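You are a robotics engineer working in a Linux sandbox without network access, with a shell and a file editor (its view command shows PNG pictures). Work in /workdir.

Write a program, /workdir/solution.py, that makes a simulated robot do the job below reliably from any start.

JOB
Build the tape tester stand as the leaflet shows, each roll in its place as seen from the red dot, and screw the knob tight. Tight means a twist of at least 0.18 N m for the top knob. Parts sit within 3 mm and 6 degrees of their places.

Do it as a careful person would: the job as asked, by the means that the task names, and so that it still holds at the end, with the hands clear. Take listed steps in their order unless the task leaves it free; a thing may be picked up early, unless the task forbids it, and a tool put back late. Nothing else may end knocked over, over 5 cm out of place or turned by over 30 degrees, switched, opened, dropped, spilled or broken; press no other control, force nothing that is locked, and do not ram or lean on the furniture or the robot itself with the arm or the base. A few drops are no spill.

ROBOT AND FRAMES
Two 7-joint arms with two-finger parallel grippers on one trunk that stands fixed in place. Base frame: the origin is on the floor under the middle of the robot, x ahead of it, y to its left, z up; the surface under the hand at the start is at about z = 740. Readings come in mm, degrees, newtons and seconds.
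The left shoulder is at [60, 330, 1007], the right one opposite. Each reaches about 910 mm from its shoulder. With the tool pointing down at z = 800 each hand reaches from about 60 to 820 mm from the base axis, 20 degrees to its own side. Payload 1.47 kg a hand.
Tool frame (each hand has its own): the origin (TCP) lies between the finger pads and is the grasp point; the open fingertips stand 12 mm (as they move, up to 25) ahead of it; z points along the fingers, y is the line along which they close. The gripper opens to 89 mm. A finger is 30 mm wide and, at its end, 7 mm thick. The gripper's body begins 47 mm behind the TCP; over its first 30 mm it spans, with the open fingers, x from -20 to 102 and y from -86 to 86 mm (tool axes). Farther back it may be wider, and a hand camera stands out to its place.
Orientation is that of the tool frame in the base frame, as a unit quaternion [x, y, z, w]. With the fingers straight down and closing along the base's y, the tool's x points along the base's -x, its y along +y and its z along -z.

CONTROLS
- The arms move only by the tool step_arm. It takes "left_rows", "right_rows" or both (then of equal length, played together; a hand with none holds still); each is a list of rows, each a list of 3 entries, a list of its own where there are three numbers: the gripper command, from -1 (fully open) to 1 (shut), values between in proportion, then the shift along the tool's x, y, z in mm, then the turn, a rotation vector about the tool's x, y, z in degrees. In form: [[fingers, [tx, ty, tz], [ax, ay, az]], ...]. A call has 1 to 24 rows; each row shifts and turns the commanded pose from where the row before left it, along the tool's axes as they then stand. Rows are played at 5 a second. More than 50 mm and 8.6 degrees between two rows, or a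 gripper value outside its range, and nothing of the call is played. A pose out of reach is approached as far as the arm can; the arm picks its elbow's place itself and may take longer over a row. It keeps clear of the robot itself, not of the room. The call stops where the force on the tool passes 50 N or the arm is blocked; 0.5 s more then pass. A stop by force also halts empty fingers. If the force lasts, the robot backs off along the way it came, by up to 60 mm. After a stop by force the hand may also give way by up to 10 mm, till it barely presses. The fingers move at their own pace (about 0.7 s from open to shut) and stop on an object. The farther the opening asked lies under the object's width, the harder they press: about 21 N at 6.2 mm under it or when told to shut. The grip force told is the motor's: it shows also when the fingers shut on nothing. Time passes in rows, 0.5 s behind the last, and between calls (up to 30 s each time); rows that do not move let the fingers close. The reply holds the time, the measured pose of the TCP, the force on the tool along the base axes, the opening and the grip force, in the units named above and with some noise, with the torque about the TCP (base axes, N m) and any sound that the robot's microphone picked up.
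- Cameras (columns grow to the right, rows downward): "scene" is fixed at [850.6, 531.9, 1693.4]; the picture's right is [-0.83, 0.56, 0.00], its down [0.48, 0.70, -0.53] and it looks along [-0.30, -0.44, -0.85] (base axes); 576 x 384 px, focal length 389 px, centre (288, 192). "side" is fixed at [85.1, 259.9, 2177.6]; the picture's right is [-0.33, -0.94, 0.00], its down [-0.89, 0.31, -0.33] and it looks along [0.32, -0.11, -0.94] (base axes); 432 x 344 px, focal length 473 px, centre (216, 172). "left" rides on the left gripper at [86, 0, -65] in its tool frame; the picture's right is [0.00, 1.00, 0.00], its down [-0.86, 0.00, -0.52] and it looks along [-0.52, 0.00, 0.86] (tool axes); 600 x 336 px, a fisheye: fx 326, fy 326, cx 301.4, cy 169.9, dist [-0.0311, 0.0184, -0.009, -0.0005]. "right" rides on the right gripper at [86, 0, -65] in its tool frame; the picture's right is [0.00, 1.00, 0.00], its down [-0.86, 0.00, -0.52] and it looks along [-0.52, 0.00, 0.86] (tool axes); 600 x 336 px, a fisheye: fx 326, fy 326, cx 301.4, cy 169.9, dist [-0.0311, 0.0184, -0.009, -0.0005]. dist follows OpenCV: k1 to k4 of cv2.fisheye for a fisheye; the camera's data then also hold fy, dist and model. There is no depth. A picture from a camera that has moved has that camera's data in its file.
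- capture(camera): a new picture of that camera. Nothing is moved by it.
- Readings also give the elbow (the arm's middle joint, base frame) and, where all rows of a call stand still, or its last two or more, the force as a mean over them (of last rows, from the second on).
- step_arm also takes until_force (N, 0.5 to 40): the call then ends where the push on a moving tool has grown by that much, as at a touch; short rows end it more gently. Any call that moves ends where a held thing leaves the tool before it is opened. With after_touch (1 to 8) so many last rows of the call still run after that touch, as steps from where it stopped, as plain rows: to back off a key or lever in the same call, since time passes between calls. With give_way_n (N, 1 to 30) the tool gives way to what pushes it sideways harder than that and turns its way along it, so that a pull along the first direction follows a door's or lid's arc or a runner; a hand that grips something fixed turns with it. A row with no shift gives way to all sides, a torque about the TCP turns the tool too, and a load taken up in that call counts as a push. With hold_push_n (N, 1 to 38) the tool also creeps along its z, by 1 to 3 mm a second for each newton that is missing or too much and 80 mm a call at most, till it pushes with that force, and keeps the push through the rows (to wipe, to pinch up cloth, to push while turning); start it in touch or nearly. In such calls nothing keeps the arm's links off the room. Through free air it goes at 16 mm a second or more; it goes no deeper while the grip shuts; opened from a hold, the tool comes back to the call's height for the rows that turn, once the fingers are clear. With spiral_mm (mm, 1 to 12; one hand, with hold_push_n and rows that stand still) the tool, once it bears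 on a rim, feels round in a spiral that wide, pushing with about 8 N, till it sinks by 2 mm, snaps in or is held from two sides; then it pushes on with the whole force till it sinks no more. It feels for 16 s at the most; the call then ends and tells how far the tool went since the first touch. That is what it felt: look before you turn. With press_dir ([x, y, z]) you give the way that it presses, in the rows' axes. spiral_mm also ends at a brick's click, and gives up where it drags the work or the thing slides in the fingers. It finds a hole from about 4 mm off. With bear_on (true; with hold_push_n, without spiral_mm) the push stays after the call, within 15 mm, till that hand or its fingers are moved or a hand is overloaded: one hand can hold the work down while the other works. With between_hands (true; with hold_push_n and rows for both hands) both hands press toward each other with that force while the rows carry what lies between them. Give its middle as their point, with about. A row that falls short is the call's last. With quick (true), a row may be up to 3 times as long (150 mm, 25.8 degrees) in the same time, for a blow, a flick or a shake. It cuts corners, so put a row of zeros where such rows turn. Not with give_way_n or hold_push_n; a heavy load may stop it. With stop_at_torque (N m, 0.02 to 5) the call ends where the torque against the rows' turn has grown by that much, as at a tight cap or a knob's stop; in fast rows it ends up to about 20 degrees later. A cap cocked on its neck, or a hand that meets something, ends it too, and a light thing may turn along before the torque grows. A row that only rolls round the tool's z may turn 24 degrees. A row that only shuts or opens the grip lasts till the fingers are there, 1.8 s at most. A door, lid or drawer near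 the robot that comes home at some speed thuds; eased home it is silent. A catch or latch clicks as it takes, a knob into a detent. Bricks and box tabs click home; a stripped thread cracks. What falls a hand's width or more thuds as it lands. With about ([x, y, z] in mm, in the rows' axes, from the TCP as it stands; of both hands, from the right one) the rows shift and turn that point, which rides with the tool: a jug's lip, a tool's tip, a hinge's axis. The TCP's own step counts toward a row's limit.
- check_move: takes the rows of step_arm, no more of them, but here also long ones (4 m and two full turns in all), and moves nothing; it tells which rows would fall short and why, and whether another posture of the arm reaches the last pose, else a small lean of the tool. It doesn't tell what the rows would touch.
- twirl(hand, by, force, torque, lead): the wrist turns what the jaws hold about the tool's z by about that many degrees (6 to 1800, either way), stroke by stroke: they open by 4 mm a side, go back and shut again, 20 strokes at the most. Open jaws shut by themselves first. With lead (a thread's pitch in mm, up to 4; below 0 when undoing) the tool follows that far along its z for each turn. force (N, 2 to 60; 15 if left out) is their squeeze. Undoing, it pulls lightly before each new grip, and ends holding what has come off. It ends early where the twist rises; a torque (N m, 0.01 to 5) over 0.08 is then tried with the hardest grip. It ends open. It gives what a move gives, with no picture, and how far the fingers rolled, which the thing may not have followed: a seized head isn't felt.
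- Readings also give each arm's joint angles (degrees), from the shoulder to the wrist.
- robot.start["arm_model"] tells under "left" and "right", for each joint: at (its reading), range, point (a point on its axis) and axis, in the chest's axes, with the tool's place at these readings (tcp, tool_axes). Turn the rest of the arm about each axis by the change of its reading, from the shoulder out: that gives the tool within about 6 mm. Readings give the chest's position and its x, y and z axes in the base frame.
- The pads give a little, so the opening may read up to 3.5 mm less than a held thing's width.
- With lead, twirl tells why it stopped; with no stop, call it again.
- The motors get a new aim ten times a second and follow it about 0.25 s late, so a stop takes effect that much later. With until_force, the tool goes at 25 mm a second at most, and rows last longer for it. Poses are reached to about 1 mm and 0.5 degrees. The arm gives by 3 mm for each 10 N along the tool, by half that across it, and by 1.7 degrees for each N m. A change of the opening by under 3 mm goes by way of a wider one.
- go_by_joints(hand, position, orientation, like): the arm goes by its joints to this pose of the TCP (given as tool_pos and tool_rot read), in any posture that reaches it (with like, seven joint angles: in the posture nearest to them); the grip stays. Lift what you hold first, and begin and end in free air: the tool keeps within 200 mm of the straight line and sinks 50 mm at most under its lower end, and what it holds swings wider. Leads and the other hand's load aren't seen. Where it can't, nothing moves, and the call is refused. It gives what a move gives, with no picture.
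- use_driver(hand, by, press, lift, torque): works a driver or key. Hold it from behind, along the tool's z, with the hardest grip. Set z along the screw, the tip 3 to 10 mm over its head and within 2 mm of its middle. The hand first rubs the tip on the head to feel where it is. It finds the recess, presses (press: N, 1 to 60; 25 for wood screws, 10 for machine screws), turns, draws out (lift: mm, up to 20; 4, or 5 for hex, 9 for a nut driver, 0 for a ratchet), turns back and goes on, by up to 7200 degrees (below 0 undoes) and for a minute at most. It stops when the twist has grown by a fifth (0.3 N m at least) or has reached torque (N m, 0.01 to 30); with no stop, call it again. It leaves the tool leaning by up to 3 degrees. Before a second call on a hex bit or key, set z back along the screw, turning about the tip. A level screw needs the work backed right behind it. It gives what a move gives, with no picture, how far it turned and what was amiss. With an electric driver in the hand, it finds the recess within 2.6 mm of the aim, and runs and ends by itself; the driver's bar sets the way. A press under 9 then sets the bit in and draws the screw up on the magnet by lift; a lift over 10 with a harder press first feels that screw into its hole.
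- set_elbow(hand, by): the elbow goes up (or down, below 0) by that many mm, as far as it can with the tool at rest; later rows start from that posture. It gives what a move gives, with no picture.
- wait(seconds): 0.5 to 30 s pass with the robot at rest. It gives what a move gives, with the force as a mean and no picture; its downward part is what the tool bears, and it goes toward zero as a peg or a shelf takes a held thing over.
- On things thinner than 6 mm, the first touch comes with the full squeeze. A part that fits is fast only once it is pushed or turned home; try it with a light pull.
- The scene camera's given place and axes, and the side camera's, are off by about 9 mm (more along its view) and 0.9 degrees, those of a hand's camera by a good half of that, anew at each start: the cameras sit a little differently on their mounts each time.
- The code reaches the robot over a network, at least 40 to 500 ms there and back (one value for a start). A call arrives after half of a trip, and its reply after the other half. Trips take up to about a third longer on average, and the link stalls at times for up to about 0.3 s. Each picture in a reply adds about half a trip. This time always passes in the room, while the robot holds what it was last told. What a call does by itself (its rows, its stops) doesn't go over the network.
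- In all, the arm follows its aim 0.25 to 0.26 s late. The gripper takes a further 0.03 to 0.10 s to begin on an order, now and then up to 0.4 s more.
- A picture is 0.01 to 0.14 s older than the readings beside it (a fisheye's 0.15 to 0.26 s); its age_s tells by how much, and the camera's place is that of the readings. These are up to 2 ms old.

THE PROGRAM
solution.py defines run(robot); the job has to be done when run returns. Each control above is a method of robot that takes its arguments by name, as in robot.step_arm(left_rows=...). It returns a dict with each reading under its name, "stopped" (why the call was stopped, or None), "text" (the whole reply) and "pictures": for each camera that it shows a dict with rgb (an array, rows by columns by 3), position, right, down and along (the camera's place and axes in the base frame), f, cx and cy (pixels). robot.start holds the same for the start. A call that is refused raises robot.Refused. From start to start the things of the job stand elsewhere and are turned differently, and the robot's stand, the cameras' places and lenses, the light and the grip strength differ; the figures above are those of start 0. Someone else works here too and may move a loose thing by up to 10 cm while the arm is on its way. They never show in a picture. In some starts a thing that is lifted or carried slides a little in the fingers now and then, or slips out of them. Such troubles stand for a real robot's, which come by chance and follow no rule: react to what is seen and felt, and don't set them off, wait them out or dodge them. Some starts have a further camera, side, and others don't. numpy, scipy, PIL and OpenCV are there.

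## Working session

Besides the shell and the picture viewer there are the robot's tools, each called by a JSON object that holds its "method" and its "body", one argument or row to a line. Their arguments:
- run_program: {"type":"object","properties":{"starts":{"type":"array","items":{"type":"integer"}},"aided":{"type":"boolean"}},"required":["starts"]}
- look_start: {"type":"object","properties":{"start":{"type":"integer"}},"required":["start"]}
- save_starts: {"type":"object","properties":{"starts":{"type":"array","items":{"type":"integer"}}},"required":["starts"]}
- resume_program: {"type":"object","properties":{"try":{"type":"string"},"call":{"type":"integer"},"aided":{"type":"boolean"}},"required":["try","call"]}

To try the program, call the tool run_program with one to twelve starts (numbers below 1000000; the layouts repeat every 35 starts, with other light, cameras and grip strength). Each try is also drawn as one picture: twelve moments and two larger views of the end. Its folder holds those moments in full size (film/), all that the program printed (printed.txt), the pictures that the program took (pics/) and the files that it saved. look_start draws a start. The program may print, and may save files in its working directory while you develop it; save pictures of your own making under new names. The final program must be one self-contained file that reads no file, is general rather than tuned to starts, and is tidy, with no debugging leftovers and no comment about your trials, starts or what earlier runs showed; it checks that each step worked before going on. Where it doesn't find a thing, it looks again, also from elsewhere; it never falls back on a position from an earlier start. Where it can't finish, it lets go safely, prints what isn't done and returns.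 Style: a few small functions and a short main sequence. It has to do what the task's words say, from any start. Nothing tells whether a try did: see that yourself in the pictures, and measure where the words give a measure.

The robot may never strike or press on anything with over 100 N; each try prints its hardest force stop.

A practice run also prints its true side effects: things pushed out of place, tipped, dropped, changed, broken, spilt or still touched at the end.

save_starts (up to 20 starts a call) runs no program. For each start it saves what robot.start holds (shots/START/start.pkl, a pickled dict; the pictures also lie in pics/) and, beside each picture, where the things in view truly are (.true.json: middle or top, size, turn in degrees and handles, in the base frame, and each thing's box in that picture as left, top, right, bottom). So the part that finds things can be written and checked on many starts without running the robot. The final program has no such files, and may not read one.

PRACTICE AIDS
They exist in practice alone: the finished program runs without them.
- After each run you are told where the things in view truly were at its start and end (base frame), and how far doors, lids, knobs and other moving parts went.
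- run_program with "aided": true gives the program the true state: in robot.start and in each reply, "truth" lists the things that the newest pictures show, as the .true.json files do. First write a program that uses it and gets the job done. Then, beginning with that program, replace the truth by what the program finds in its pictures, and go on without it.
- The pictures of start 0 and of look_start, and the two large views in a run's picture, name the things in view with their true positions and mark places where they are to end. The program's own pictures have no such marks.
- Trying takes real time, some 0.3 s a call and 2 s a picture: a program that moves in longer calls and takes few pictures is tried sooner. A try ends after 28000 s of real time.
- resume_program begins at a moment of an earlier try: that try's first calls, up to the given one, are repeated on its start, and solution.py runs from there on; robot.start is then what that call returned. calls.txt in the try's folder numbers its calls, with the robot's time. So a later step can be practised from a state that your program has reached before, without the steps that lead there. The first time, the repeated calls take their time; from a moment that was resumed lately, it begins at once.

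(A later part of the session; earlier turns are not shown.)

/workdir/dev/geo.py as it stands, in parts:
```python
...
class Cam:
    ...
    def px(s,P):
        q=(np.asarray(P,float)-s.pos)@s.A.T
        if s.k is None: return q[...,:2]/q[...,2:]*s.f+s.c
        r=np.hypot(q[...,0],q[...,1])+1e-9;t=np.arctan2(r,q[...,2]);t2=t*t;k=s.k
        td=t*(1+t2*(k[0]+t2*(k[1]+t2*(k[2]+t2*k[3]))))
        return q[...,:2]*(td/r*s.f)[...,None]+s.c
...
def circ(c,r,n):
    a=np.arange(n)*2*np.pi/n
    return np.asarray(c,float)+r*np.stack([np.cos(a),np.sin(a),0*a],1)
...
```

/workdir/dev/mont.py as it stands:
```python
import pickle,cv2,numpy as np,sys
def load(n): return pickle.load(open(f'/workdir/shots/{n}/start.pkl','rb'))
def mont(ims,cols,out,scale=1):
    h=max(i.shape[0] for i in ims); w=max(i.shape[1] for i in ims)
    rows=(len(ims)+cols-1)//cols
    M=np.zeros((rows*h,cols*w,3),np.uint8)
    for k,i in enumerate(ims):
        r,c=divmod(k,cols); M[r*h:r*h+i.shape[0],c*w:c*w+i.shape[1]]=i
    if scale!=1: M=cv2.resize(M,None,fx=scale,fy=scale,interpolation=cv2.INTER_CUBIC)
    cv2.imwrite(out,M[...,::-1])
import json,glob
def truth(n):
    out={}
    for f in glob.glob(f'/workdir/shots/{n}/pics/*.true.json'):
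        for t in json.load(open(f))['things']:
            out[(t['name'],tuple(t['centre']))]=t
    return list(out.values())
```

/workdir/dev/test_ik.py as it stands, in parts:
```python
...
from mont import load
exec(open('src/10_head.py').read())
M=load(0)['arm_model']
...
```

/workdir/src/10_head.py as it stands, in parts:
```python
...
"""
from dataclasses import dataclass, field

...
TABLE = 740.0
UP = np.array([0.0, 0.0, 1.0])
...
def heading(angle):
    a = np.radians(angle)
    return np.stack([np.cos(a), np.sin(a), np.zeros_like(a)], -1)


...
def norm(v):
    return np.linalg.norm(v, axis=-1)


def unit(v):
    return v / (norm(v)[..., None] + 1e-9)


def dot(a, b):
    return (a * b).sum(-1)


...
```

View /workdir/view/s.png

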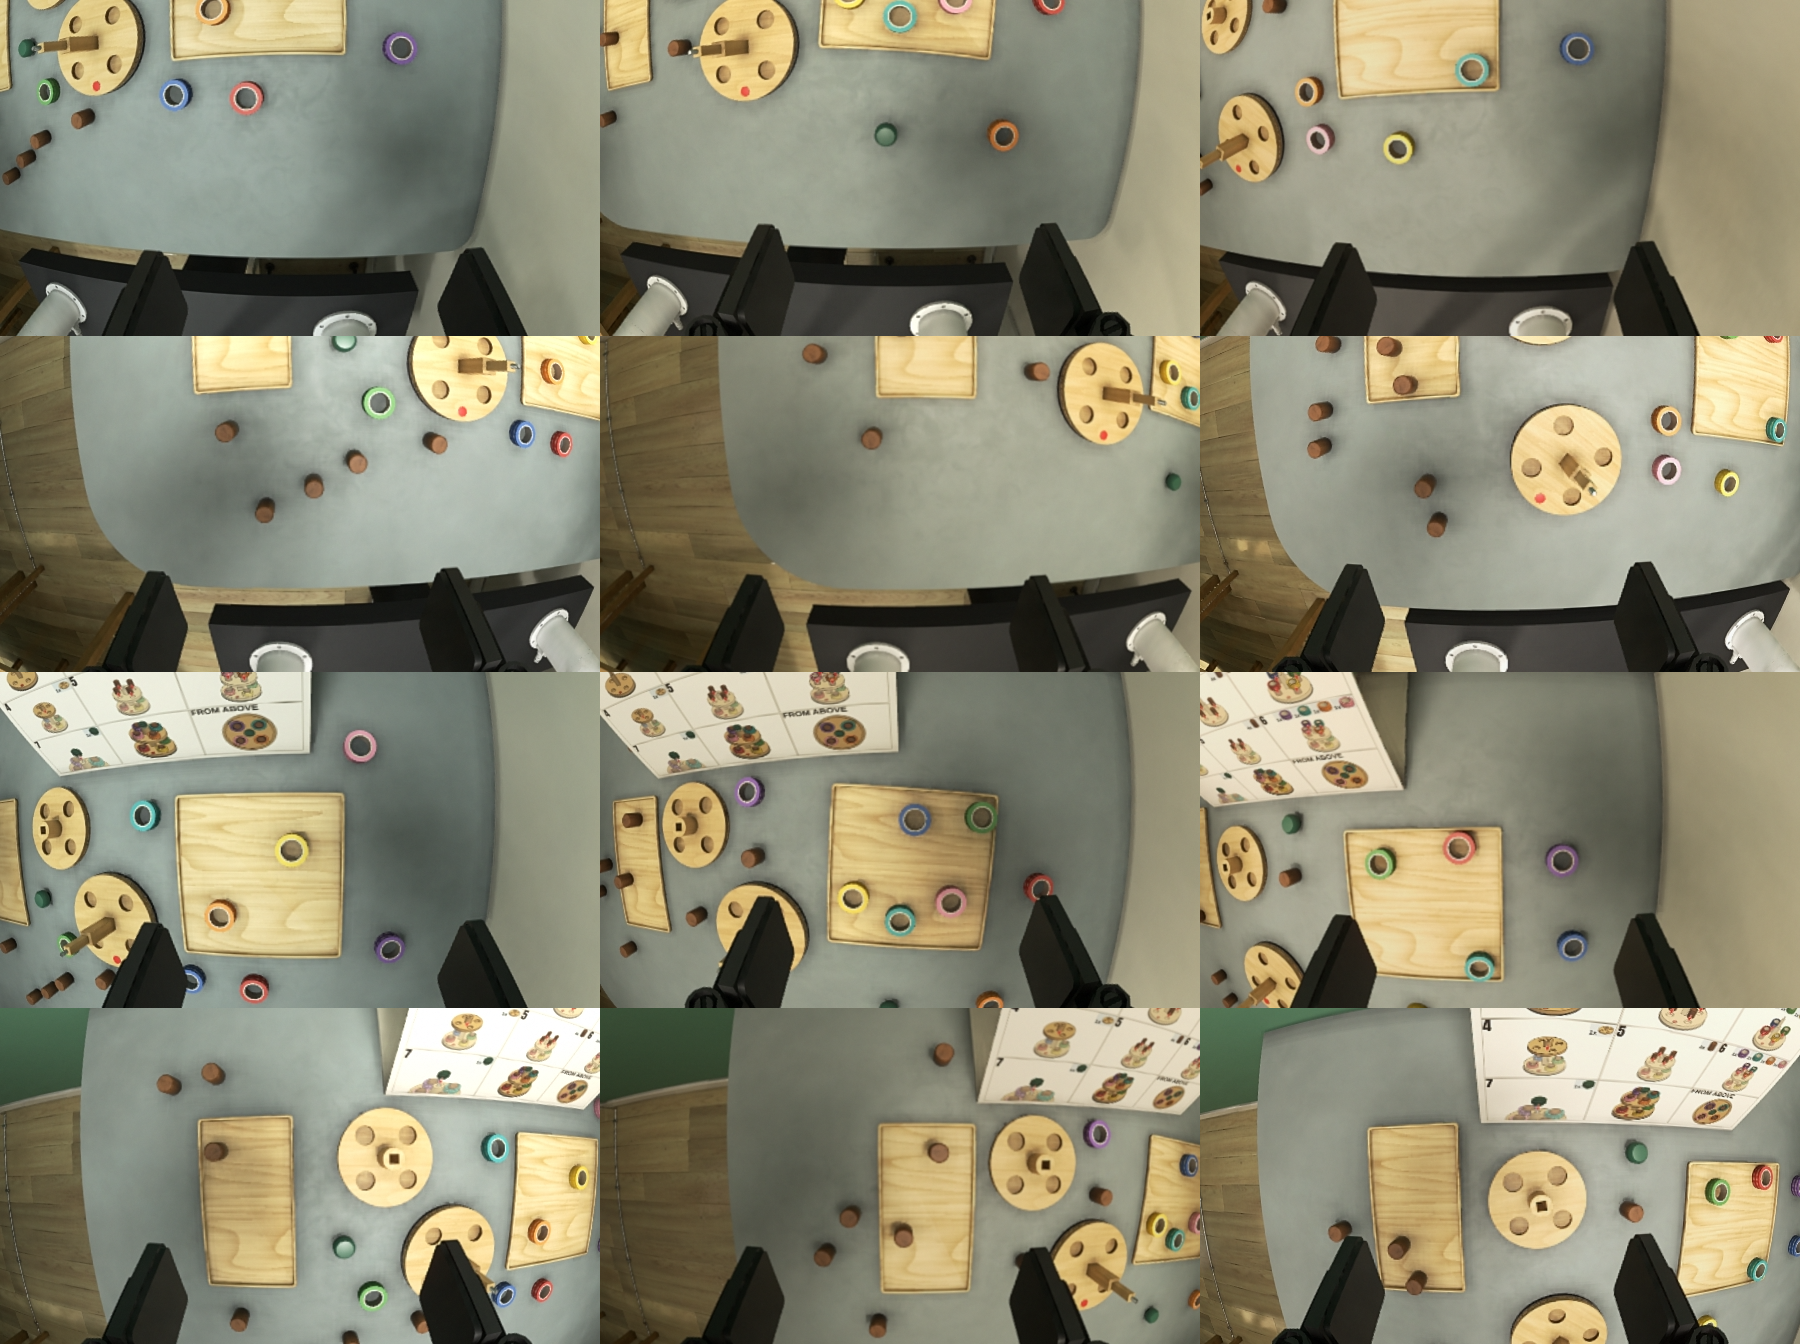

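```bash
cd /workdir; cat > dev/col1.py <<'E'
import sys; sys.path.insert(0,'dev')
from geo import *
from mont import *
import collections
T=truth(0);print([(t['name'],t['centre']) for t in T][:20])
D=collections.defaultdict(list)
def samp(im,uv):
    return np.stack([map_coordinates(im[...,c],[uv[...,1],uv[...,0]],order=1,mode='nearest') for c in range(3)],-1)
def inside(uv): return (uv[...,0]>5)&(uv[...,0]<595)&(uv[...,1]>5)&(uv[...,1]<215)
G=np.stack(np.meshgrid(np.arange(330,800,10.),np.arange(-450,500,10.),[740.]),-1).reshape(-1,3)
sets=[(n,load(n)['pictures'][s]) for n in range(35) for s in('left','right')]
for n in (1,2,6,12): sets+=[(n,s['pic']) for s in pickle.load(open(f'runs/008_start{n}/shots.pkl','rb'))[:4]]
tabs=[]
for n,p in sets:
    cam=Cam(p);im=p['rgb'].astype(float);uv=cam.px(G);ok=inside(uv)
    if ok.sum()<300: continue
    c=samp(im,uv[ok]);c=c[(c.min(1)>50)&(c[:,2]>.8*c[:,0])]
    if len(c)<200: continue
    tab=np.median(c,0);tabs.append(tab)
    im=im/tab*tab.mean()
    for t in truth(n):
        C=np.array(t['centre'],float);nm=t['name']
        if 'roll' in nm: P=circ(C+[0,0,10],18.5,24)
        elif 'peg' in nm: P=circ(C+[0,0,19],5,8);nm='peg'
        elif 'foot' in nm: P=circ([*C[:2],764],70,24)
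        elif 'shelf' in nm: P=circ([*C[:2],755],62,24)
        else: continue
        uv=cam.px(P)
        if not inside(uv).all() or np.linalg.norm(cam.pos-C)>600: continue
        if 'roll' in nm:
            # align on white ring
            best=max(((np.median(samp(im,cam.px(circ(C+[dx,dy,10],14.6,24))).min(1)-samp(im,cam.px(P+[dx,dy,0])).min(1)),dx,dy) for dx in range(-9,10) for dy in range(-9,10)))
            uv=cam.px(P+[best[1],best[2],0]); D['contrast '+nm].append([best[0]]*3)
        D[nm].append(np.median(samp(im,uv),0))
tabs=np.array(tabs);print('table',np.percentile(tabs,[0,10,50,90,100],axis=0),np.percentile(tabs[:,[0,2]]/tabs[:,1:2],[0,10,50,90,100],axis=0))
for k,v in sorted(D.items()):
    v=np.array(v,np.float32)
    if 'contrast' in k: print(k,np.percentile(v[:,0],[0,10,50]));continue
    h=cv2.cvtColor(v[None],cv2.COLOR_RGB2HSV)[0];hh=h[:,0];m=np.median(hh);hh=(hh-m+180)%360-180+m
    print(k,len(v),'H',np.percentile(hh,[0,5,50,95,100]).round(),'S',np.percentile(h[:,1],[0,5,50,95,100]),'V',np.percentile(h[:,2],[0,5,50,95,100]).round())
E
python dev/col1.py
```

```text
[('tester stand foot', [523.0, 44.0, 817.0]), ('wooden peg', [527.0, 314.0, 763.0]), ('red tester roll', [756.0, -23.0, 750.0]), ('wooden peg', [644.0, 390.0, 763.0]), ('yellow tester roll', [704.0, -351.0, 750.0]), ('wooden peg', [406.0, 326.0, 759.0]), ('green tester roll', [471.0, -166.0, 750.0]), ('wooden peg', [585.0, 199.0, 759.0]), ('blue tester roll', [696.0, -124.0, 754.0]), ('round shelf', [699.0, 175.0, 765.0]), ('wooden peg', [390.0, 82.0, 759.0]), ('pink tester roll', [380.0, -57.0, 750.0]), ('wooden peg', [403.0, 185.0, 759.0]), ('orange tester roll', [721.0, -262.0, 754.0]), ('wooden peg', [676.0, -20.0, 759.0]), ('teal tester roll', [390.0, -228.0, 750.0])]
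table [[ 99.97 109.59 101.02]
 [115.8  125.43 116.79]
 [142.75 151.25 139.44]
 [171.94 179.84 166.03]
 [214.75 215.55 199.39]] [[0.87 0.86]
 [0.9  0.88]
 [0.95 0.93]
 [1.   0.98]
 [1.03 1.05]]
blue tester roll 17 H [222. 223. 224. 226. 228.] S [0.27 0.36 0.43 0.48 0.48] V [120. 128. 180. 214. 217.]
contrast blue tester roll [25.77 41.91 60.33]
contrast green tester roll [ 3.68 30.3  45.81]
contrast orange tester roll [ 3.6  35.2  45.73]
contrast pink tester roll [11.56 16.58 21.23]
contrast red tester roll [ 3.64 41.65 60.99]
contrast teal tester roll [-0.04 46.48 63.39]
contrast yellow tester roll [ 1.23 22.23 38.2 ]
green tester roll 32 H [ 41.  62. 102. 106. 106.] S [0.19 0.21 0.36 0.4  0.41] V [ 79.  91. 158. 203. 215.]
orange tester roll 24 H [22. 24. 29. 34. 34.] S [0.29 0.38 0.6  0.67 0.7 ] V [169. 175. 218. 251. 261.]
peg 210 H [-39.  19.  21.  24.  32.] S [0.01 0.35 0.51 0.56 0.58] V [ 64.  88. 135. 178. 226.]
pink tester roll 37 H [314. 333. 355. 381. 384.] S [0.03 0.07 0.28 0.39 0.41] V [ 97. 114. 156. 216. 238.]
red tester roll 32 H [2. 2. 3. 7. 9.] S [0.43 0.48 0.56 0.62 0.63] V [135. 159. 205. 243. 254.]
round shelf 7 H [17. 21. 36. 38. 39.] S [0.19 0.23 0.36 0.42 0.42] V [152. 168. 209. 260. 261.]
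teal tester roll 38 H [ 37. 177. 181. 185. 186.] S [0.03 0.25 0.42 0.47 0.49] V [118. 122. 179. 222. 236.]
tester stand foot 53 H [23. 30. 34. 43. 57.] S [0.09 0.24 0.39 0.44 0.47] V [190. 201. 238. 265. 272.]
yellow tester roll 24 H [39. 43. 46. 49. 52.] S [0.4  0.41 0.57 0.68 0.69] V [102. 169. 220. 259. 264.]
```

```bash
cd /workdir; cat > dev/v1.py <<'E'
import sys; sys.path.insert(0,'dev')
from geo import *
from mont import mont
S=pickle.load(open(f'runs/007_start0/shots.pkl','rb'))
print([(i,s['tag']) for i,s in enumerate(S)])
idx=[0,1,2,3]+[i for i,s in enumerate(S) if 'roll' in s['tag']][:4]+[30]
mont([S[i]['pic']['rgb'][60:336,150:450] for i in idx],3,f'view/s.png',1.8)
E
python dev/v1.py
```

```text
[(0, 'peg hover'), (1, 'peg held'), (2, 'peg over'), (3, 'peg in'), (4, 'peg done'), (5, 'peg hover'), (6, 'peg held'), (7, 'peg over'), (8, 'peg in'), (9, 'peg done'), (10, 'peg hover'), (11, 'peg held'), (12, 'peg over'), (13, 'peg in'), (14, 'peg done'), (15, 'peg hover'), (16, 'peg held'), (17, 'peg over'), (18, 'peg in'), (19, 'peg done'), (20, 'roll hover'), (21, 'roll held'), (22, 'roll over'), (23, 'roll in'), (24, 'roll done'), (25, 'roll hover'), (26, 'roll held'), (27, 'roll over'), (28, 'roll in'), (29, 'roll done'), (30, 'shelf hover'), (31, 'shelf held'), (32, 'shelf over'), (33, 'shelf over'), (34, 'shelf in')]
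```

View /workdir/view/s.png

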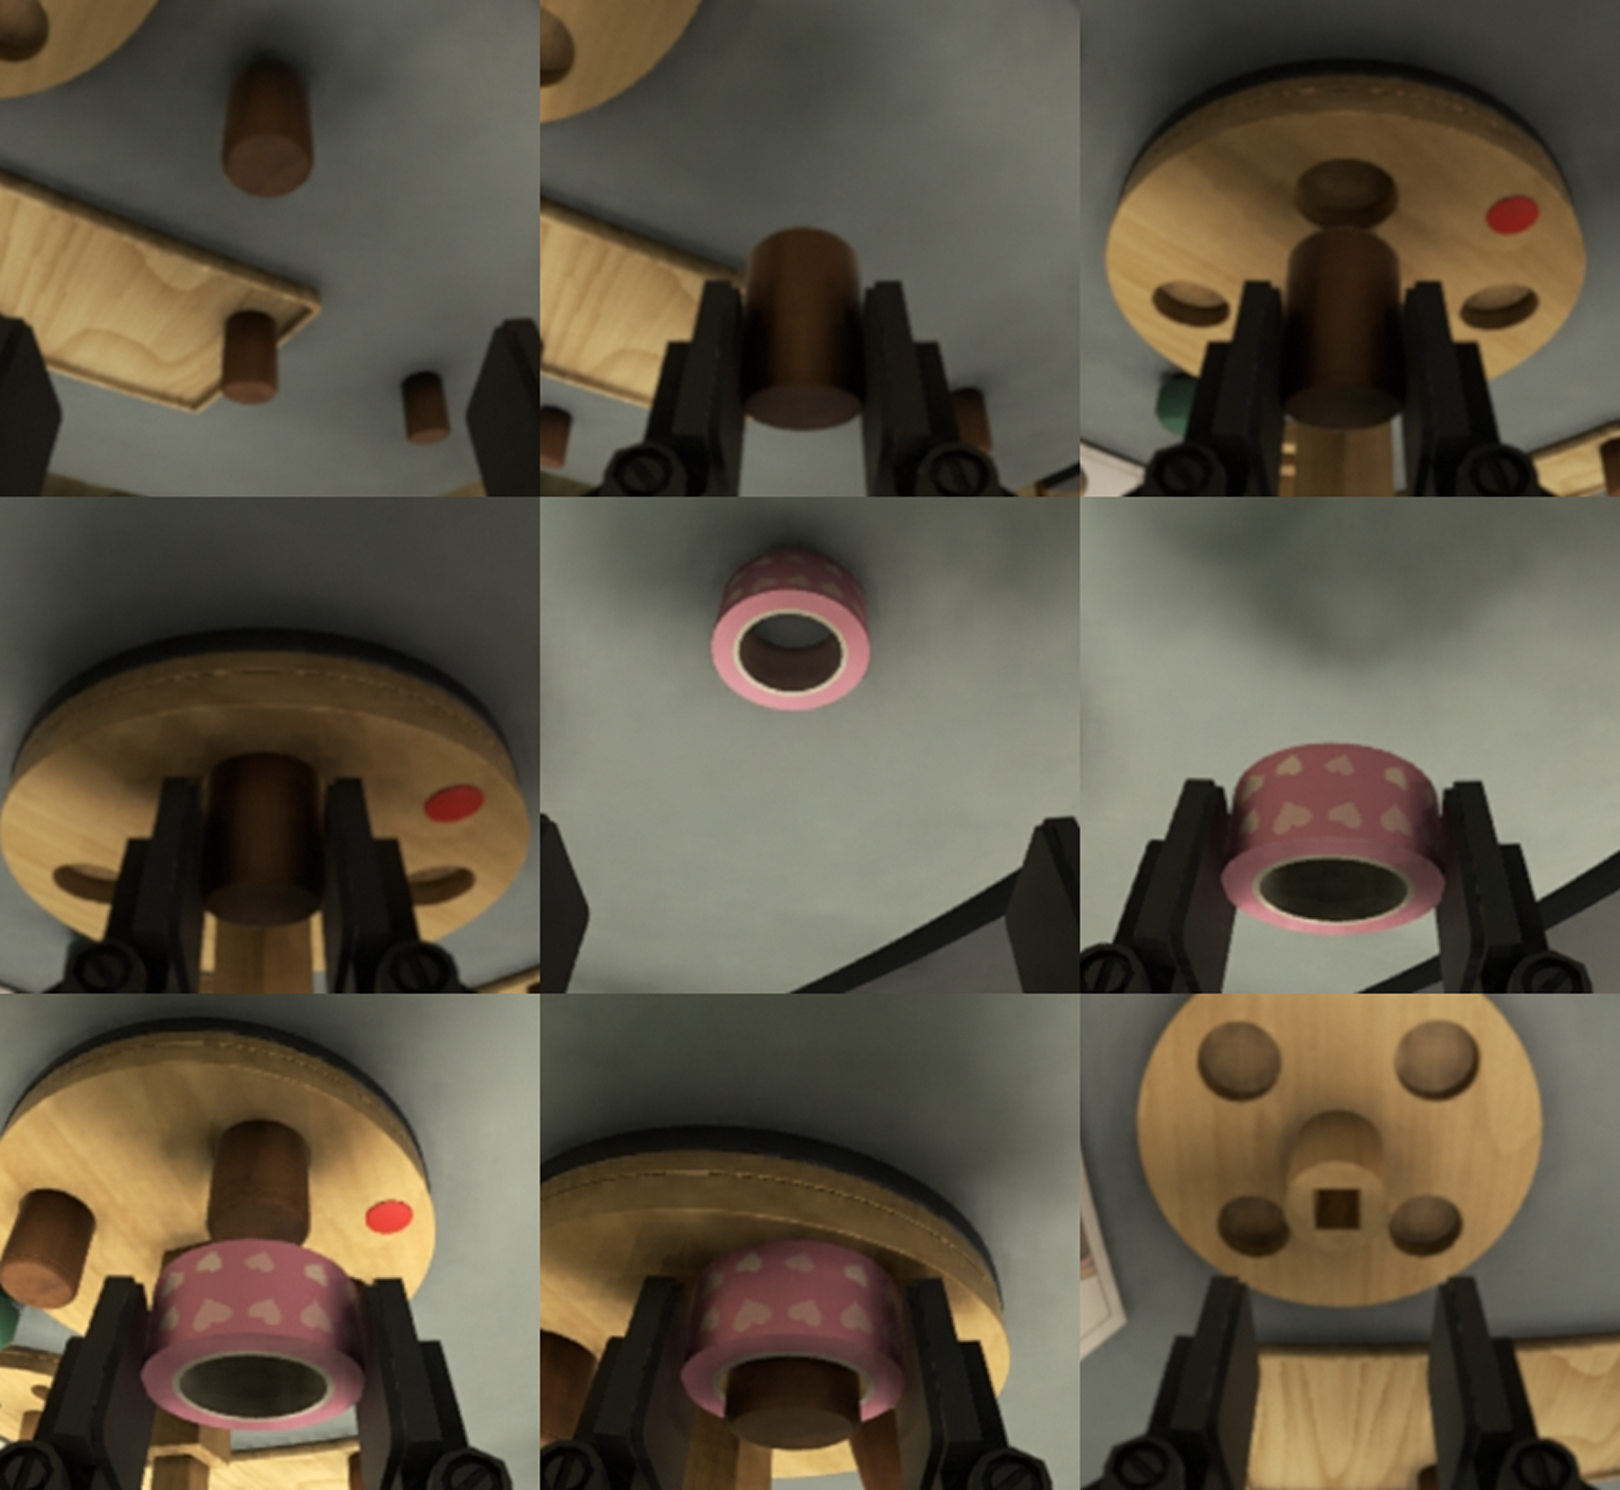

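```bash
cd /workdir; cat > src/20_see.py <<'E'


# ------------------------------------------------------------------ seeing

class View:
    """A hand camera's picture, with the camera's true mount and the table made neutral."""

    def __init__(self, picture, mount, grey):
        self.picture, self.grey = picture, grey
        self.set_mount(mount)
        rgb = (picture["rgb"] / grey).astype(np.float32)
        self.log = np.log(rgb + 0.12)
        self.hue, self.saturation, value = cv2.split(cv2.cvtColor(rgb, cv2.COLOR_RGB2HSV))
        fingers = (value < 0.45) & (self.saturation < 0.3) & (np.arange(len(rgb))[:, None] > 205)
        self.clear = 1 - cv2.morphologyEx(fingers.astype(np.float32), cv2.MORPH_OPEN, np.ones((7, 7)))

    def set_mount(self, mount):
        axes = np.array([self.picture[k] for k in ("right", "down", "along")])
        self.eye = self.picture["position"] + mount[:3] @ axes
        self.axes = Rotation.from_rotvec(mount[3:], degrees=True).as_matrix().T @ axes

    def project(self, points):
        q = (points - self.eye) @ self.axes.T
        r = norm(q[..., :2]) + 1e-9
        angle = np.minimum(np.arctan2(r, q[..., 2]), 1.3)
        bent = angle * np.polyval([*self.picture["dist"][::-1], 1], angle * angle)
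        return q[..., :2] * (self.picture["f"] * bent / r)[..., None] + [self.picture["cx"], self.picture["cy"]]

    def read(self, image, pixels):
        pixels = pixels.astype(np.float32)
        return cv2.remap(image.astype(np.float32), pixels, None, cv2.INTER_LINEAR, borderValue=0)

    def tint(self, low, high, saturation):
        return (self.hue > low) & (self.hue < high) & (self.saturation > saturation)


def table_grey(picture):
    rgb = picture["rgb"].reshape(-1, 3).astype(float)
    return np.median(rgb[(rgb.min(1) > 60) & (rgb[:, 2] > 0.8 * rgb.max(1))], 0)


# What each kind looks like from above: the layer of the picture, and rings of
# (height, inner radius, outer radius, weight) in it.
LOOKS = {
    "foot": (lambda v: v.tint(27, 55, 0.18), [(24, 64, 75, 1), (24, 82, 92, -1)]),
    "shelf": (lambda v: v.tint(27, 55, 0.18), [(15, 55, 65, 1), (15, 71, 77, -1)]),
    "peg": (lambda v: v.tint(10, 28, 0.25), [(10, 0, 9, 0.4), (22, 0, 9, 0.2), (36, 0, 9, 0.4), (22, 26, 32, -0.5)]),
    "knob": (lambda v: v.tint(125, 172, 0.14), [(10, 0, 11, 0.5), (22, 0, 11, 0.5)]),
    "roll": (lambda v: v.log.min(2), [(22, 13.7, 15.5, 4), (22, 17, 20, -2), (22, 9.5, 12.3, -2)]),
}
CELL = 1.5


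def grid(low, high):
    x, y = np.meshgrid(np.arange(low[0], high[0], CELL), np.arange(low[1], high[1], CELL), indexing="ij")
    return np.stack([x, y, np.full_like(x, TABLE)], -1)


def ring_mean(image, inner, outer):
    steps = np.arange(-int(outer / CELL) - 1, int(outer / CELL) + 2) * CELL
    r = np.hypot(steps[:, None], steps)
    kernel = np.clip((r - inner) / CELL + 0.5, 0, 1) * np.clip((outer - r) / CELL + 0.5, 0, 1)
    return cv2.filter2D(image, -1, kernel / kernel.sum())


def blend(views, cells, score, size):
    """Average a score over the views that see a cell's surroundings, steep ones counting most."""
    total, weights = 0.0, 1e-4
    for view in views:
        seen = np.clip(ring_mean(view.read(view.clear, view.project(cells + 20 * UP)), 0, size) * 10 - 9, 0, 1)
        weight = seen * unit(view.eye - cells)[..., 2] ** 6
        total, weights = total + weight * score(view), weights + weight
    return total / weights


def likeness(views, cells, kind):
    """How much each cell looks like the middle of a thing of that kind."""
    layer, rings = LOOKS[kind]

    def score(view):
        image = layer(view)
        flat = {h: view.read(image, view.project(cells + h * UP)) for h in {ring[0] for ring in rings}}
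        match = sum(w * ring_mean(flat[h], inner, outer) for h, inner, outer, w in rings)
        return cv2.dilate(match, np.ones((3, 3))) if len(views) > 1 else match

    return blend(views, cells, score, max(ring[2] for ring in rings))


def peaks(cells, score, least, apart):
    score, found = score.copy(), []
    while score.max() > least:
        found.append(cells.reshape(-1, 3)[score.argmax()])
        score[norm(cells - found[-1]) < apart] = 0
    return found


def find_leaflet(views, cells):
    """The two ends of the leaflet's lower edge, left one first."""
    def step(view):
        pale = cv2.blur(view.read(view.log.min(2), view.project(cells + 3 * UP)), (3, 3))
        return np.clip(np.roll(pale, -3, 0) - np.roll(pale, 3, 0), 0, 0.3)

    edge = cv2.dilate(blend(views, cells, step, 9), np.ones((3, 1)))
    best = (0, None)
    for yaw in np.arange(75.0, 105.1, 1.0):
        half = 210 * heading(yaw)
        kernel = np.zeros((81, 285))
        ends = [np.round([142, 40] + s * half[1::-1] / CELL).astype(int) for s in (1, -1)]
        cv2.line(kernel, *ends, 1)
        match = cv2.filter2D(edge, -1, kernel / kernel.sum(), borderType=cv2.BORDER_CONSTANT)
        middle = cells.reshape(-1, 3)[match.argmax()]
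        best = max(best, (match.max(), (middle + half, middle - half)), key=lambda b: b[0])
    return best
E
cat > dev/t_see.py <<'E'
import sys,time,pickle; sys.path.insert(0,'dev')
exec(open('src/10_head.py').read());exec(open('src/20_see.py').read())
from mont import *
np.set_printoptions(suppress=True,precision=2,linewidth=200)
ims=[]
for n in (1,2,6,12):
    S=pickle.load(open(f'runs/008_start{n}/shots.pkl','rb'))
    grey={s['side']:table_grey(s['pic']) for s in S[:2]}
    V=[View(s['pic'],np.zeros(6),grey[s['side']]) for s in S[:4]]
    cells=grid([280,-640],[990,640]);t=time.time()
    T=truth(n)
    lf=find_leaflet(V,cells);print(n,grey,lf)
    row=[]
    for kind in LOOKS:
        sc=likeness(V,cells,kind)
        P=peaks(cells,sc,.15,30)[:12 if kind in('peg','roll') else 4]
        out=[]
        for p in P:
            i=np.unravel_index(norm(cells-p).argmin(),sc.shape)
            d=min([np.hypot(*(np.array(t['centre'])-p)[:2]) for t in T if kind in t['name']]+[99])
            out.append(f'{sc[i]:.2f}/{d:.0f}'+(f'@{p[0]:.0f},{p[1]:.0f}' if d>10 else ''))
        print('  ',kind,' '.join(out))
        row.append(np.repeat(np.clip(sc[::-1,::-1]*255,0,255).astype(np.uint8)[...,None],3,2))
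    print(time.time()-t)
    ims+=row[2:]
mont(ims,3,'view/s.png',.7)
E
python dev/t_see.py
```

```text
1 {'right': array([162., 170., 152.]), 'left': array([144., 161., 154.])} (np.float64(0.28889225531498003), (array([801.33, 382.97, 740.  ]), array([808.67, -36.97, 740.  ])))
   foot 0.83/5 0.58/99@574,394 0.42/99@691,395 0.40/99@702,218
   shelf 0.95/2 0.47/99@577,396 0.45/99@508,118 0.40/99@700,389
   peg 1.00/4 1.00/7 1.00/78@670,354 1.00/2 0.99/2 0.99/2 0.98/0 0.98/2 0.78/99@732,264 0.78/99@876,328 0.67/99@824,194 0.64/99@978,-82
   knob 0.94/99@679,52 0.39/99@988,638 0.36/99@988,605 0.34/99@988,548
   roll 1.67/9 1.56/8 1.51/10 1.24/99@720,-114 1.04/8 0.98/10@763,108 0.79/5 0.68/99@589,530 0.59/8 0.55/99@672,264 0.55/99@546,80 0.52/99@463,137
11.416990756988525
2 {'right': array([140., 149., 135.]), 'left': array([157., 166., 156.])} (np.float64(0.24116899604899847), (array([850.83, 160.97, 740.  ]), array([ 858.17, -258.97,  740.  ])))
   foot 0.78/4 0.51/99@756,160 0.46/99@649,354 0.44/99@748,356
   shelf 0.90/4 0.51/99@612,42 0.43/99@613,80 0.42/99@636,356
   peg 1.00/2 1.00/68@866,468 1.00/3 0.99/4 0.97/1 0.97/3 0.97/3 0.96/0 0.73/99@876,-194 0.66/99@640,-148 0.59/99@974,-142 0.59/99@630,-120
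   knob 0.58/99@636,228 0.16/99@782,6 0.16/99@637,198
   roll 1.69/99@582,-380 1.34/4 1.22/2 1.22/2 1.02/4 0.91/6 0.84/5 0.82/99@648,89 0.74/99@578,16 0.67/99@650,16 0.65/99@734,134 0.64/7
10.39147162437439
6 {'right': array([137., 142., 126.]), 'left': array([153., 155., 134.])} (np.float64(0.27476861107527845), (array([837.51, 174.21, 740.  ]), array([ 859.49, -245.21,  740.  ])))
   foot 0.88/0 0.46/99@739,254 0.44/99@756,80 0.42/99@643,245
   shelf 0.87/4 0.46/99@595,-8 0.45/99@592,-48 0.41/99@750,246
   peg 1.00/3 1.00/4 1.00/3 1.00/0 0.99/0 0.98/76@656,280 0.98/6 0.89/4 0.75/99@871,-181 0.67/99@960,-127 0.65/99@468,-374 0.59/99@642,-322
   knob 1.00/99@972,562 1.00/99@964,592 1.00/99@990,608 0.99/99@979,636
   roll 1.86/99@805,-25 1.75/5 1.71/10 1.64/5 1.53/8 1.49/4 1.35/8 1.13/99@554,8 1.04/99@626,6 1.00/99@553,-64 0.98/99@625,-66 0.65/99@786,62
9.374915361404419
12 {'right': array([146., 145., 126.]), 'left': array([163., 166., 150.])} (np.float64(0.24464385689353896), (array([808., 308., 740.]), array([ 808., -112.,  740.])))
   foot 0.93/7 0.48/99@696,220 0.46/99@738,400 0.41/99@606,-72
   shelf 0.94/3 0.43/99@484,197 0.42/99@468,172 0.40/99@748,401
   peg 1.00/3 1.00/4 0.99/3 0.99/3 0.99/61@434,386 0.99/4 0.96/3 0.90/9 0.74/99@728,-192 0.57/99@910,34 0.55/99@888,239 0.53/99@826,-37
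   knob 1.00/99@766,88
   roll 2.04/5 1.79/99@709,-331 1.53/4 1.40/5 1.30/6 1.30/5 1.18/3 1.01/99@481,137 0.92/9 0.86/99@421,179 0.85/99@558,533 0.83/99@649,518
8.707919120788574
```

```bash
cd /workdir; python - <<'E'
s=open('src/20_see.py').read()
i=s.index('# What each kind looks like')
s=s[:i]+'''CELL = 1.5


def grid(low, high):
    x, y = np.meshgrid(np.arange(low[0], high[0], CELL), np.arange(low[1], high[1], CELL), indexing="ij")
    return np.stack([x, y, np.full_like(x, TABLE)], -1).astype(np.float32)


def ring_mean(image, inner, outer):
    steps = np.arange(-int(outer / CELL) - 1, int(outer / CELL) + 2) * CELL
    r = np.hypot(steps[:, None], steps)
    kernel = np.clip((r - inner) / CELL + 0.5, 0, 1) * np.clip((outer - r) / CELL + 0.5, 0, 1)
    return cv2.filter2D(image, -1, kernel / kernel.sum())


def signs_of_things(view, cells):
    """Per kind of thing: how much each table cell looks like its middle, and whether it is in sight."""
    low, middle, high = (view.project(cells + h * UP) for h in (6, 21, 36))
    wood = view.read(view.tint(27, 55, 0.18), middle)
    brown = [view.read(view.tint(10, 28, 0.25), level) for level in (low, middle, high)]
    green = view.read(view.tint(120, 175, 0.12), middle)
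    pale = view.read(view.log.min(2) - view.saturation, middle)
    core = ring_mean(pale, 13.7, 15.5)
    paper = cv2.blur(view.read(view.log.min(2), low), (3, 3))
    clear = view.read(view.clear, middle)
    small, large = ring_mean(clear, 0, 24), ring_mean(clear, 55, 85)
    return {
        "foot": (ring_mean(wood, 64, 75) - ring_mean(wood, 82, 92), large),
        "shelf": (ring_mean(wood, 55, 65) - ring_mean(wood, 71, 77), large),
        "peg": (np.minimum(ring_mean(brown[0], 0, 8), ring_mean(brown[2], 0, 8)) - ring_mean(brown[1], 26, 32), small),
        "knob": (ring_mean(green, 0, 14) - ring_mean(green, 24, 30), small),
        "roll": (4 * np.minimum(core - ring_mean(pale, 17, 20), core - ring_mean(pale, 9.5, 12.3)), small),
        "edge": (np.clip(np.roll(paper, -3, 0) - np.roll(paper, 3, 0), 0, 0.3) / 0.3, small),
    }


def likeness(views, cells):
    """Blend the signs from all views, the steep ones counting most."""
    total, weights = defaultdict(float), defaultdict(lambda: 1e-3)
    for view in views:
        steep = unit(view.eye - cells)[..., 2] ** 6
        for kind, (score, seen) in signs_of_things(view, cells).items():
            weight = steep * np.clip(seen * 10 - 9, 0, 1)
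            total[kind] += weight * cv2.dilate(score, np.ones((3, 3)))
            weights[kind] += weight
    return {kind: total[kind] / weights[kind] for kind in total}


def peaks(cells, score, least, apart):
    score, found = score.copy(), []
    while score.max() > least:
        found.append(cells.reshape(-1, 3)[score.argmax()].astype(float))
        score[norm(cells - found[-1]) < apart] = 0
    return found


def find_leaflet(cells, edge):
    """The middle of the leaflet's lower edge, and the way that it leans."""
    best = (0, None, None)
    for yaw in np.arange(-15.0, 15.1, 1.0):
        half = 210 * heading(yaw + 90)[1::-1] / CELL
        kernel = cv2.line(np.zeros((81, 285)), *(np.round([142, 40] + s * half).astype(int) for s in (1, -1)), 1)
        match = cv2.filter2D(edge, -1, kernel / kernel.sum(), borderType=cv2.BORDER_CONSTANT)
        if match.max() > best[0]:
            best = match.max(), cells.reshape(-1, 3)[match.argmax()].astype(float), yaw
    return best
'''
open('src/20_see.py','w').write(s)
s=open('src/10_head.py').read()
s=s.replace("from dataclasses","from collections import defaultdict\nfrom dataclasses")
open('src/10_head.py','w').write(s)
E
cat > dev/t_see.py <<'E'
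import sys,time,pickle; sys.path.insert(0,'dev')
exec(open('src/10_head.py').read());exec(open('src/20_see.py').read())
from mont import *
np.set_printoptions(suppress=True,precision=2,linewidth=200)
ims=[]
for n in (1,2,6,12):
    S=pickle.load(open(f'runs/008_start{n}/shots.pkl','rb'))
    grey={s['side']:table_grey(s['pic']) for s in S[:2]}
    V=[View(s['pic'],np.zeros(6),grey[s['side']]) for s in S[:4]]
    cells=grid([280,-640],[990,640]);t=time.time()
    T=truth(n)
    L=likeness(V,cells);print(time.time()-t)
    lf=find_leaflet(cells,L['edge']);print(n,lf)
    q=cells-lf[1];out=(dot(q,heading(lf[2]))>0)&(abs(dot(q,heading(lf[2]+90)))<215)|(dot(q,heading(lf[2]))>150)
    row=[]
    for kind in list(L)[:5]:
        sc=L[kind]*~out
        P=peaks(cells,sc,.1,30)[:12 if kind in('peg','roll') else 3]
        o=[]
        for p in P:
            i=np.unravel_index(norm(cells-p).argmin(),sc.shape)
            d=min([np.hypot(*(np.array(t['centre'])-p)[:2]) for t in T if kind in t['name']]+[99])
            o.append(f'{sc[i]:.2f}/{d:.0f}'+(f'@{p[0]:.0f},{p[1]:.0f}' if d>12 else ''))
        print('  ',kind,' '.join(o))
        row.append(np.repeat(np.clip(sc[::-1,::-1]*255,0,255).astype(np.uint8)[...,None],3,2))
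    print(time.time()-t)
    ims+=row[2:]
mont(ims,3,'view/s.png',.7)
E
python dev/t_see.py
```

```text
2.047091484069824
1 (np.float64(0.9806342751678934), array([805. , 174.5, 740. ]), np.float64(1.0))
   foot 0.86/3 0.59/99@574,395 0.43/99@691,395
   shelf 0.91/5 0.53/99@577,395 0.43/99@494,112
   peg 1.00/77@670,356 1.00/4 1.00/0 1.00/6 0.99/2 0.99/2 0.98/1 0.97/2 0.78/99@732,266 0.60/91@672,266 0.41/99@538,-295 0.40/99@540,-330
   knob 0.75/99@680,54 0.19/99@678,24 0.18/99@456,599
   roll 1.90/9 1.58/9 1.32/10 1.21/8 1.00/99@720,-110 0.83/10 0.65/7 0.52/99@688,232 0.33/21@356,-168 0.30/99@690,443 0.28/99@631,450 0.26/32@532,-46
6.435193777084351
2.0518643856048584
2 (np.float64(0.8870087398262908), array([854.5, -47.5, 740. ]), np.float64(2.0))
   foot 0.76/7 0.54/99@757,161 0.46/99@648,354
   shelf 0.93/4 0.52/99@282,638 0.49/99@607,40
   peg 1.00/4 1.00/2 1.00/68@866,468 0.96/2 0.95/3 0.94/4 0.93/4 0.90/2 0.54/99@640,-122 0.41/99@727,-241 0.37/99@638,-152 0.25/99@964,-292
   knob 0.68/99@634,222 0.20/99@781,5 0.10/99@850,64
   roll 1.62/99@584,-384 1.37/2 1.18/4 0.99/3 0.96/3 0.77/5 0.56/99@758,152 0.44/99@976,204 0.41/6 0.31/99@782,170 0.29/28@718,-205 0.26/99@553,30
5.897168397903442
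1.7270159721374512
6 (np.float64(0.9730746293222994), array([847. , -35.5, 740. ]), np.float64(2.0))
   foot 0.87/0 0.48/99@757,86 0.47/99@739,250
   shelf 0.84/4 0.44/99@592,-7 0.43/99@748,245
   peg 1.00/3 1.00/4 1.00/2 0.99/4 0.98/1 0.97/5 0.96/74@656,281 0.89/4 0.49/99@475,-400 0.46/99@446,-382 0.43/99@650,-316 0.39/99@770,-270
   knob 0.88/99@457,-226 0.47/99@914,556 0.35/99@958,554
   roll 2.03/5 1.88/5 1.71/8 1.64/99@805,-25 1.63/10 1.30/4 0.58/99@751,71 0.35/28@649,-430 0.34/34@781,-242 0.34/93@646,-88 0.34/35@782,-290 0.33/99@775,89
6.174360513687134
1.6275911331176758
12 (np.float64(0.8892558293682091), array([808. ,  99.5, 740. ]), np.float64(0.0))
   foot 0.92/4 0.49/99@697,222 0.46/99@738,400
   shelf 0.95/6 0.45/99@486,197 0.42/99@748,401
   peg 1.00/2 1.00/4 0.99/5 0.98/5 0.97/8 0.97/60@433,389 0.97/6 0.97/6 0.65/99@728,-193 0.50/99@727,269 0.34/99@664,258 0.24/99@546,-212
   knob 0.98/99@766,88
   roll 2.39/5 1.85/99@709,-331 1.50/4 1.12/3 1.01/7 0.70/5 0.57/7 0.49/99@690,224 0.44/99@720,232 0.35/35@720,-160 0.35/99@664,504 0.34/99@654,449
5.328676462173462
```

```bash
cd /workdir; python - <<'E'
s=open('src/20_see.py').read()
s=s.replace('''    pale = view.read(view.log.min(2) - view.saturation, middle)
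    core = ring_mean(pale, 13.7, 15.5)
    paper = cv2.blur(view.read(view.log.min(2), low), (3, 3))
''','''    colour = view.read(view.log, middle)
    core, tape, bore, around = (ring_mean(colour, *r) for r in ((13.7, 15.5), (17, 20), (0, 11), (26, 32)))
    blotchy = np.sqrt(abs(ring_mean(colour ** 2, 17, 20) - tape ** 2).sum(2))
    tint = (tape - around) - (tape - around).mean(2, keepdims=True)
    white = core.min(2) - np.maximum(tape.min(2), ring_mean(colour, 10, 12.5).min(2))
    paper = cv2.blur(view.read(view.log.min(2), low), (3, 3))
''').replace('''(4 * np.minimum(core - ring_mean(pale, 17, 20), core - ring_mean(pale, 9.5, 12.3)), small)''','''(2 * np.minimum(norm(tape - bore), 2 * norm(tint)) - blotchy + 2 * white, small)''')
open('src/20_see.py','w').write(s)
E
python dev/t_see.py | grep roll
```

```text
   roll 2.34/9 1.63/10 1.52/9 1.31/99@720,-114 1.26/5 1.19/10 0.57/4 0.18/99@740,348 0.17/99@736,432 0.16/99@628,443 0.14/99@710,348 0.13/5
   roll 1.28/99@582,-380 1.16/4 0.90/2 0.89/1 0.85/3 0.71/6 0.66/5 0.25/99@796,316 0.23/99@988,230 0.17/99@802,401 0.17/99@708,314 0.14/99@766,312
   roll 2.78/10 2.10/5 1.58/5 1.37/99@805,-25 1.10/8 0.96/4 0.74/8 0.24/47@786,-304 0.20/99@530,-30 0.16/50@601,-163 0.14/46@757,-314 0.12/99@794,-175
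   roll 1.89/5 1.77/5 1.42/99@709,-331 1.16/4 1.03/7 0.82/7 0.68/5 0.16/99@786,358 0.15/99@697,358 0.15/99@625,353 0.14/99@580,450 0.14/99@784,443
```

```bash
cd /workdir; cat >> dev/t_see.py <<'E'
    print('   roll truth',[(t['name'][:4],round(float(L['roll'][norm((cells-t['centre'])[...,:2])<10].max()),2)) for t in T if 'roll' in t['name']])
E
python - <<'E'
s=open('/workdir/dev/t_see.py').read().split('\n')
m=[l for l in s if l.startswith('mont(ims')];s=[l for l in s if not l.startswith('mont(ims')]+m
open('/workdir/dev/t_see.py','w').write('\n'.join(s))
E
python dev/t_see.py | grep truth
```

```text
   roll truth [('red ', 1.62), ('yell', 1.19), ('gree', 0.57), ('blue', 1.52), ('pink', 0.13), ('oran', 2.34), ('teal', 1.26)]
   roll truth [('red ', 1.16), ('yell', 0.71), ('gree', 0.85), ('blue', 0.9), ('pink', 0.66), ('oran', 0.09), ('teal', 0.89)]
   roll truth [('red ', 0.0), ('yell', 0.96), ('gree', 1.1), ('blue', 1.58), ('pink', 0.74), ('oran', 2.78), ('teal', 2.1)]
   roll truth [('red ', 1.16), ('yell', 0.82), ('gree', 0.68), ('blue', 1.89), ('pink', -0.03), ('oran', 1.03), ('teal', 1.77)]
```

```bash
cd /workdir; cat > dev/t2.py <<'E'
import sys,time,pickle; sys.path.insert(0,'dev')
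exec(open('src/10_head.py').read());exec(open('src/20_see.py').read())
from mont import *
np.set_printoptions(suppress=True,precision=2,linewidth=200)
ims=[]
for n,nm in ((12,'pink'),(2,'orange'),(1,'pink'),(1,'green')):
    S=pickle.load(open(f'runs/008_start{n}/shots.pkl','rb'))
    grey={s['side']:table_grey(s['pic']) for s in S[:2]}
    V=[View(s['pic'],np.zeros(6),grey[s['side']]) for s in S[:4]]
    c=np.array([t['centre'] for t in truth(n) if nm in t['name']][0])
    cells=grid(c-50,c+50)
    for v in V:
        sc,seen=signs_of_things(v,cells)['roll'];i=np.unravel_index(sc[24:43,24:43].argmax(),(19,19));i=(i[0]+24,i[1]+24)
        print(n,nm,sc[i].round(2),seen[i].round(2),cells[i]-c,(unit(v.eye-c)[2]**6).round(2))
        ims.append(np.clip(v.read(v.picture['rgb']/v.grey*150,v.project(cells+21*UP)),0,255).astype(np.uint8)[::-1,::-1])
mont(ims,8,'view/s.png',3)
E
python dev/t2.py
```

```text
12 pink -0.1 1.0 [ -0.5   7.  -10. ] 0.32
12 pink 0.02 1.0 [  7.    5.5 -10. ] 0.36
12 pink -0.02 -0.0 [  5.5  13.  -10. ] 0.14
12 pink -0.0 0.0 [  5.5  -8.  -10. ] 0.16
2 orange 0.67 0.82 [  4.   1. -14.] 0.77
2 orange 0.63 1.0 [  8.5  11.5 -14. ] 0.14
2 orange 0.77 1.0 [ -6.5  -0.5 -14. ] 0.6
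2 orange 0.43 1.0 [ 11.5   5.5 -14. ] 0.13
1 pink 0.63 1.0 [ -0.5  -6.5 -14. ] 0.55
1 pink 0.66 1.0 [ -0.5  10.  -14. ] 0.25
1 pink -0.38 0.97 [ 13. -14. -14.] 0.43
1 pink 0.66 1.0 [  7.    8.5 -14. ] 0.21
1 green 0.7 1.0 [ -0.5  -9.5 -10. ] 0.09
1 green 1.13 1.0 [ -0.5   4.  -10. ] 0.97
1 green 0.48 1.0 [  1.   -9.5 -10. ] 0.07
1 green 1.06 1.0 [  7.    2.5 -10. ] 0.49
```

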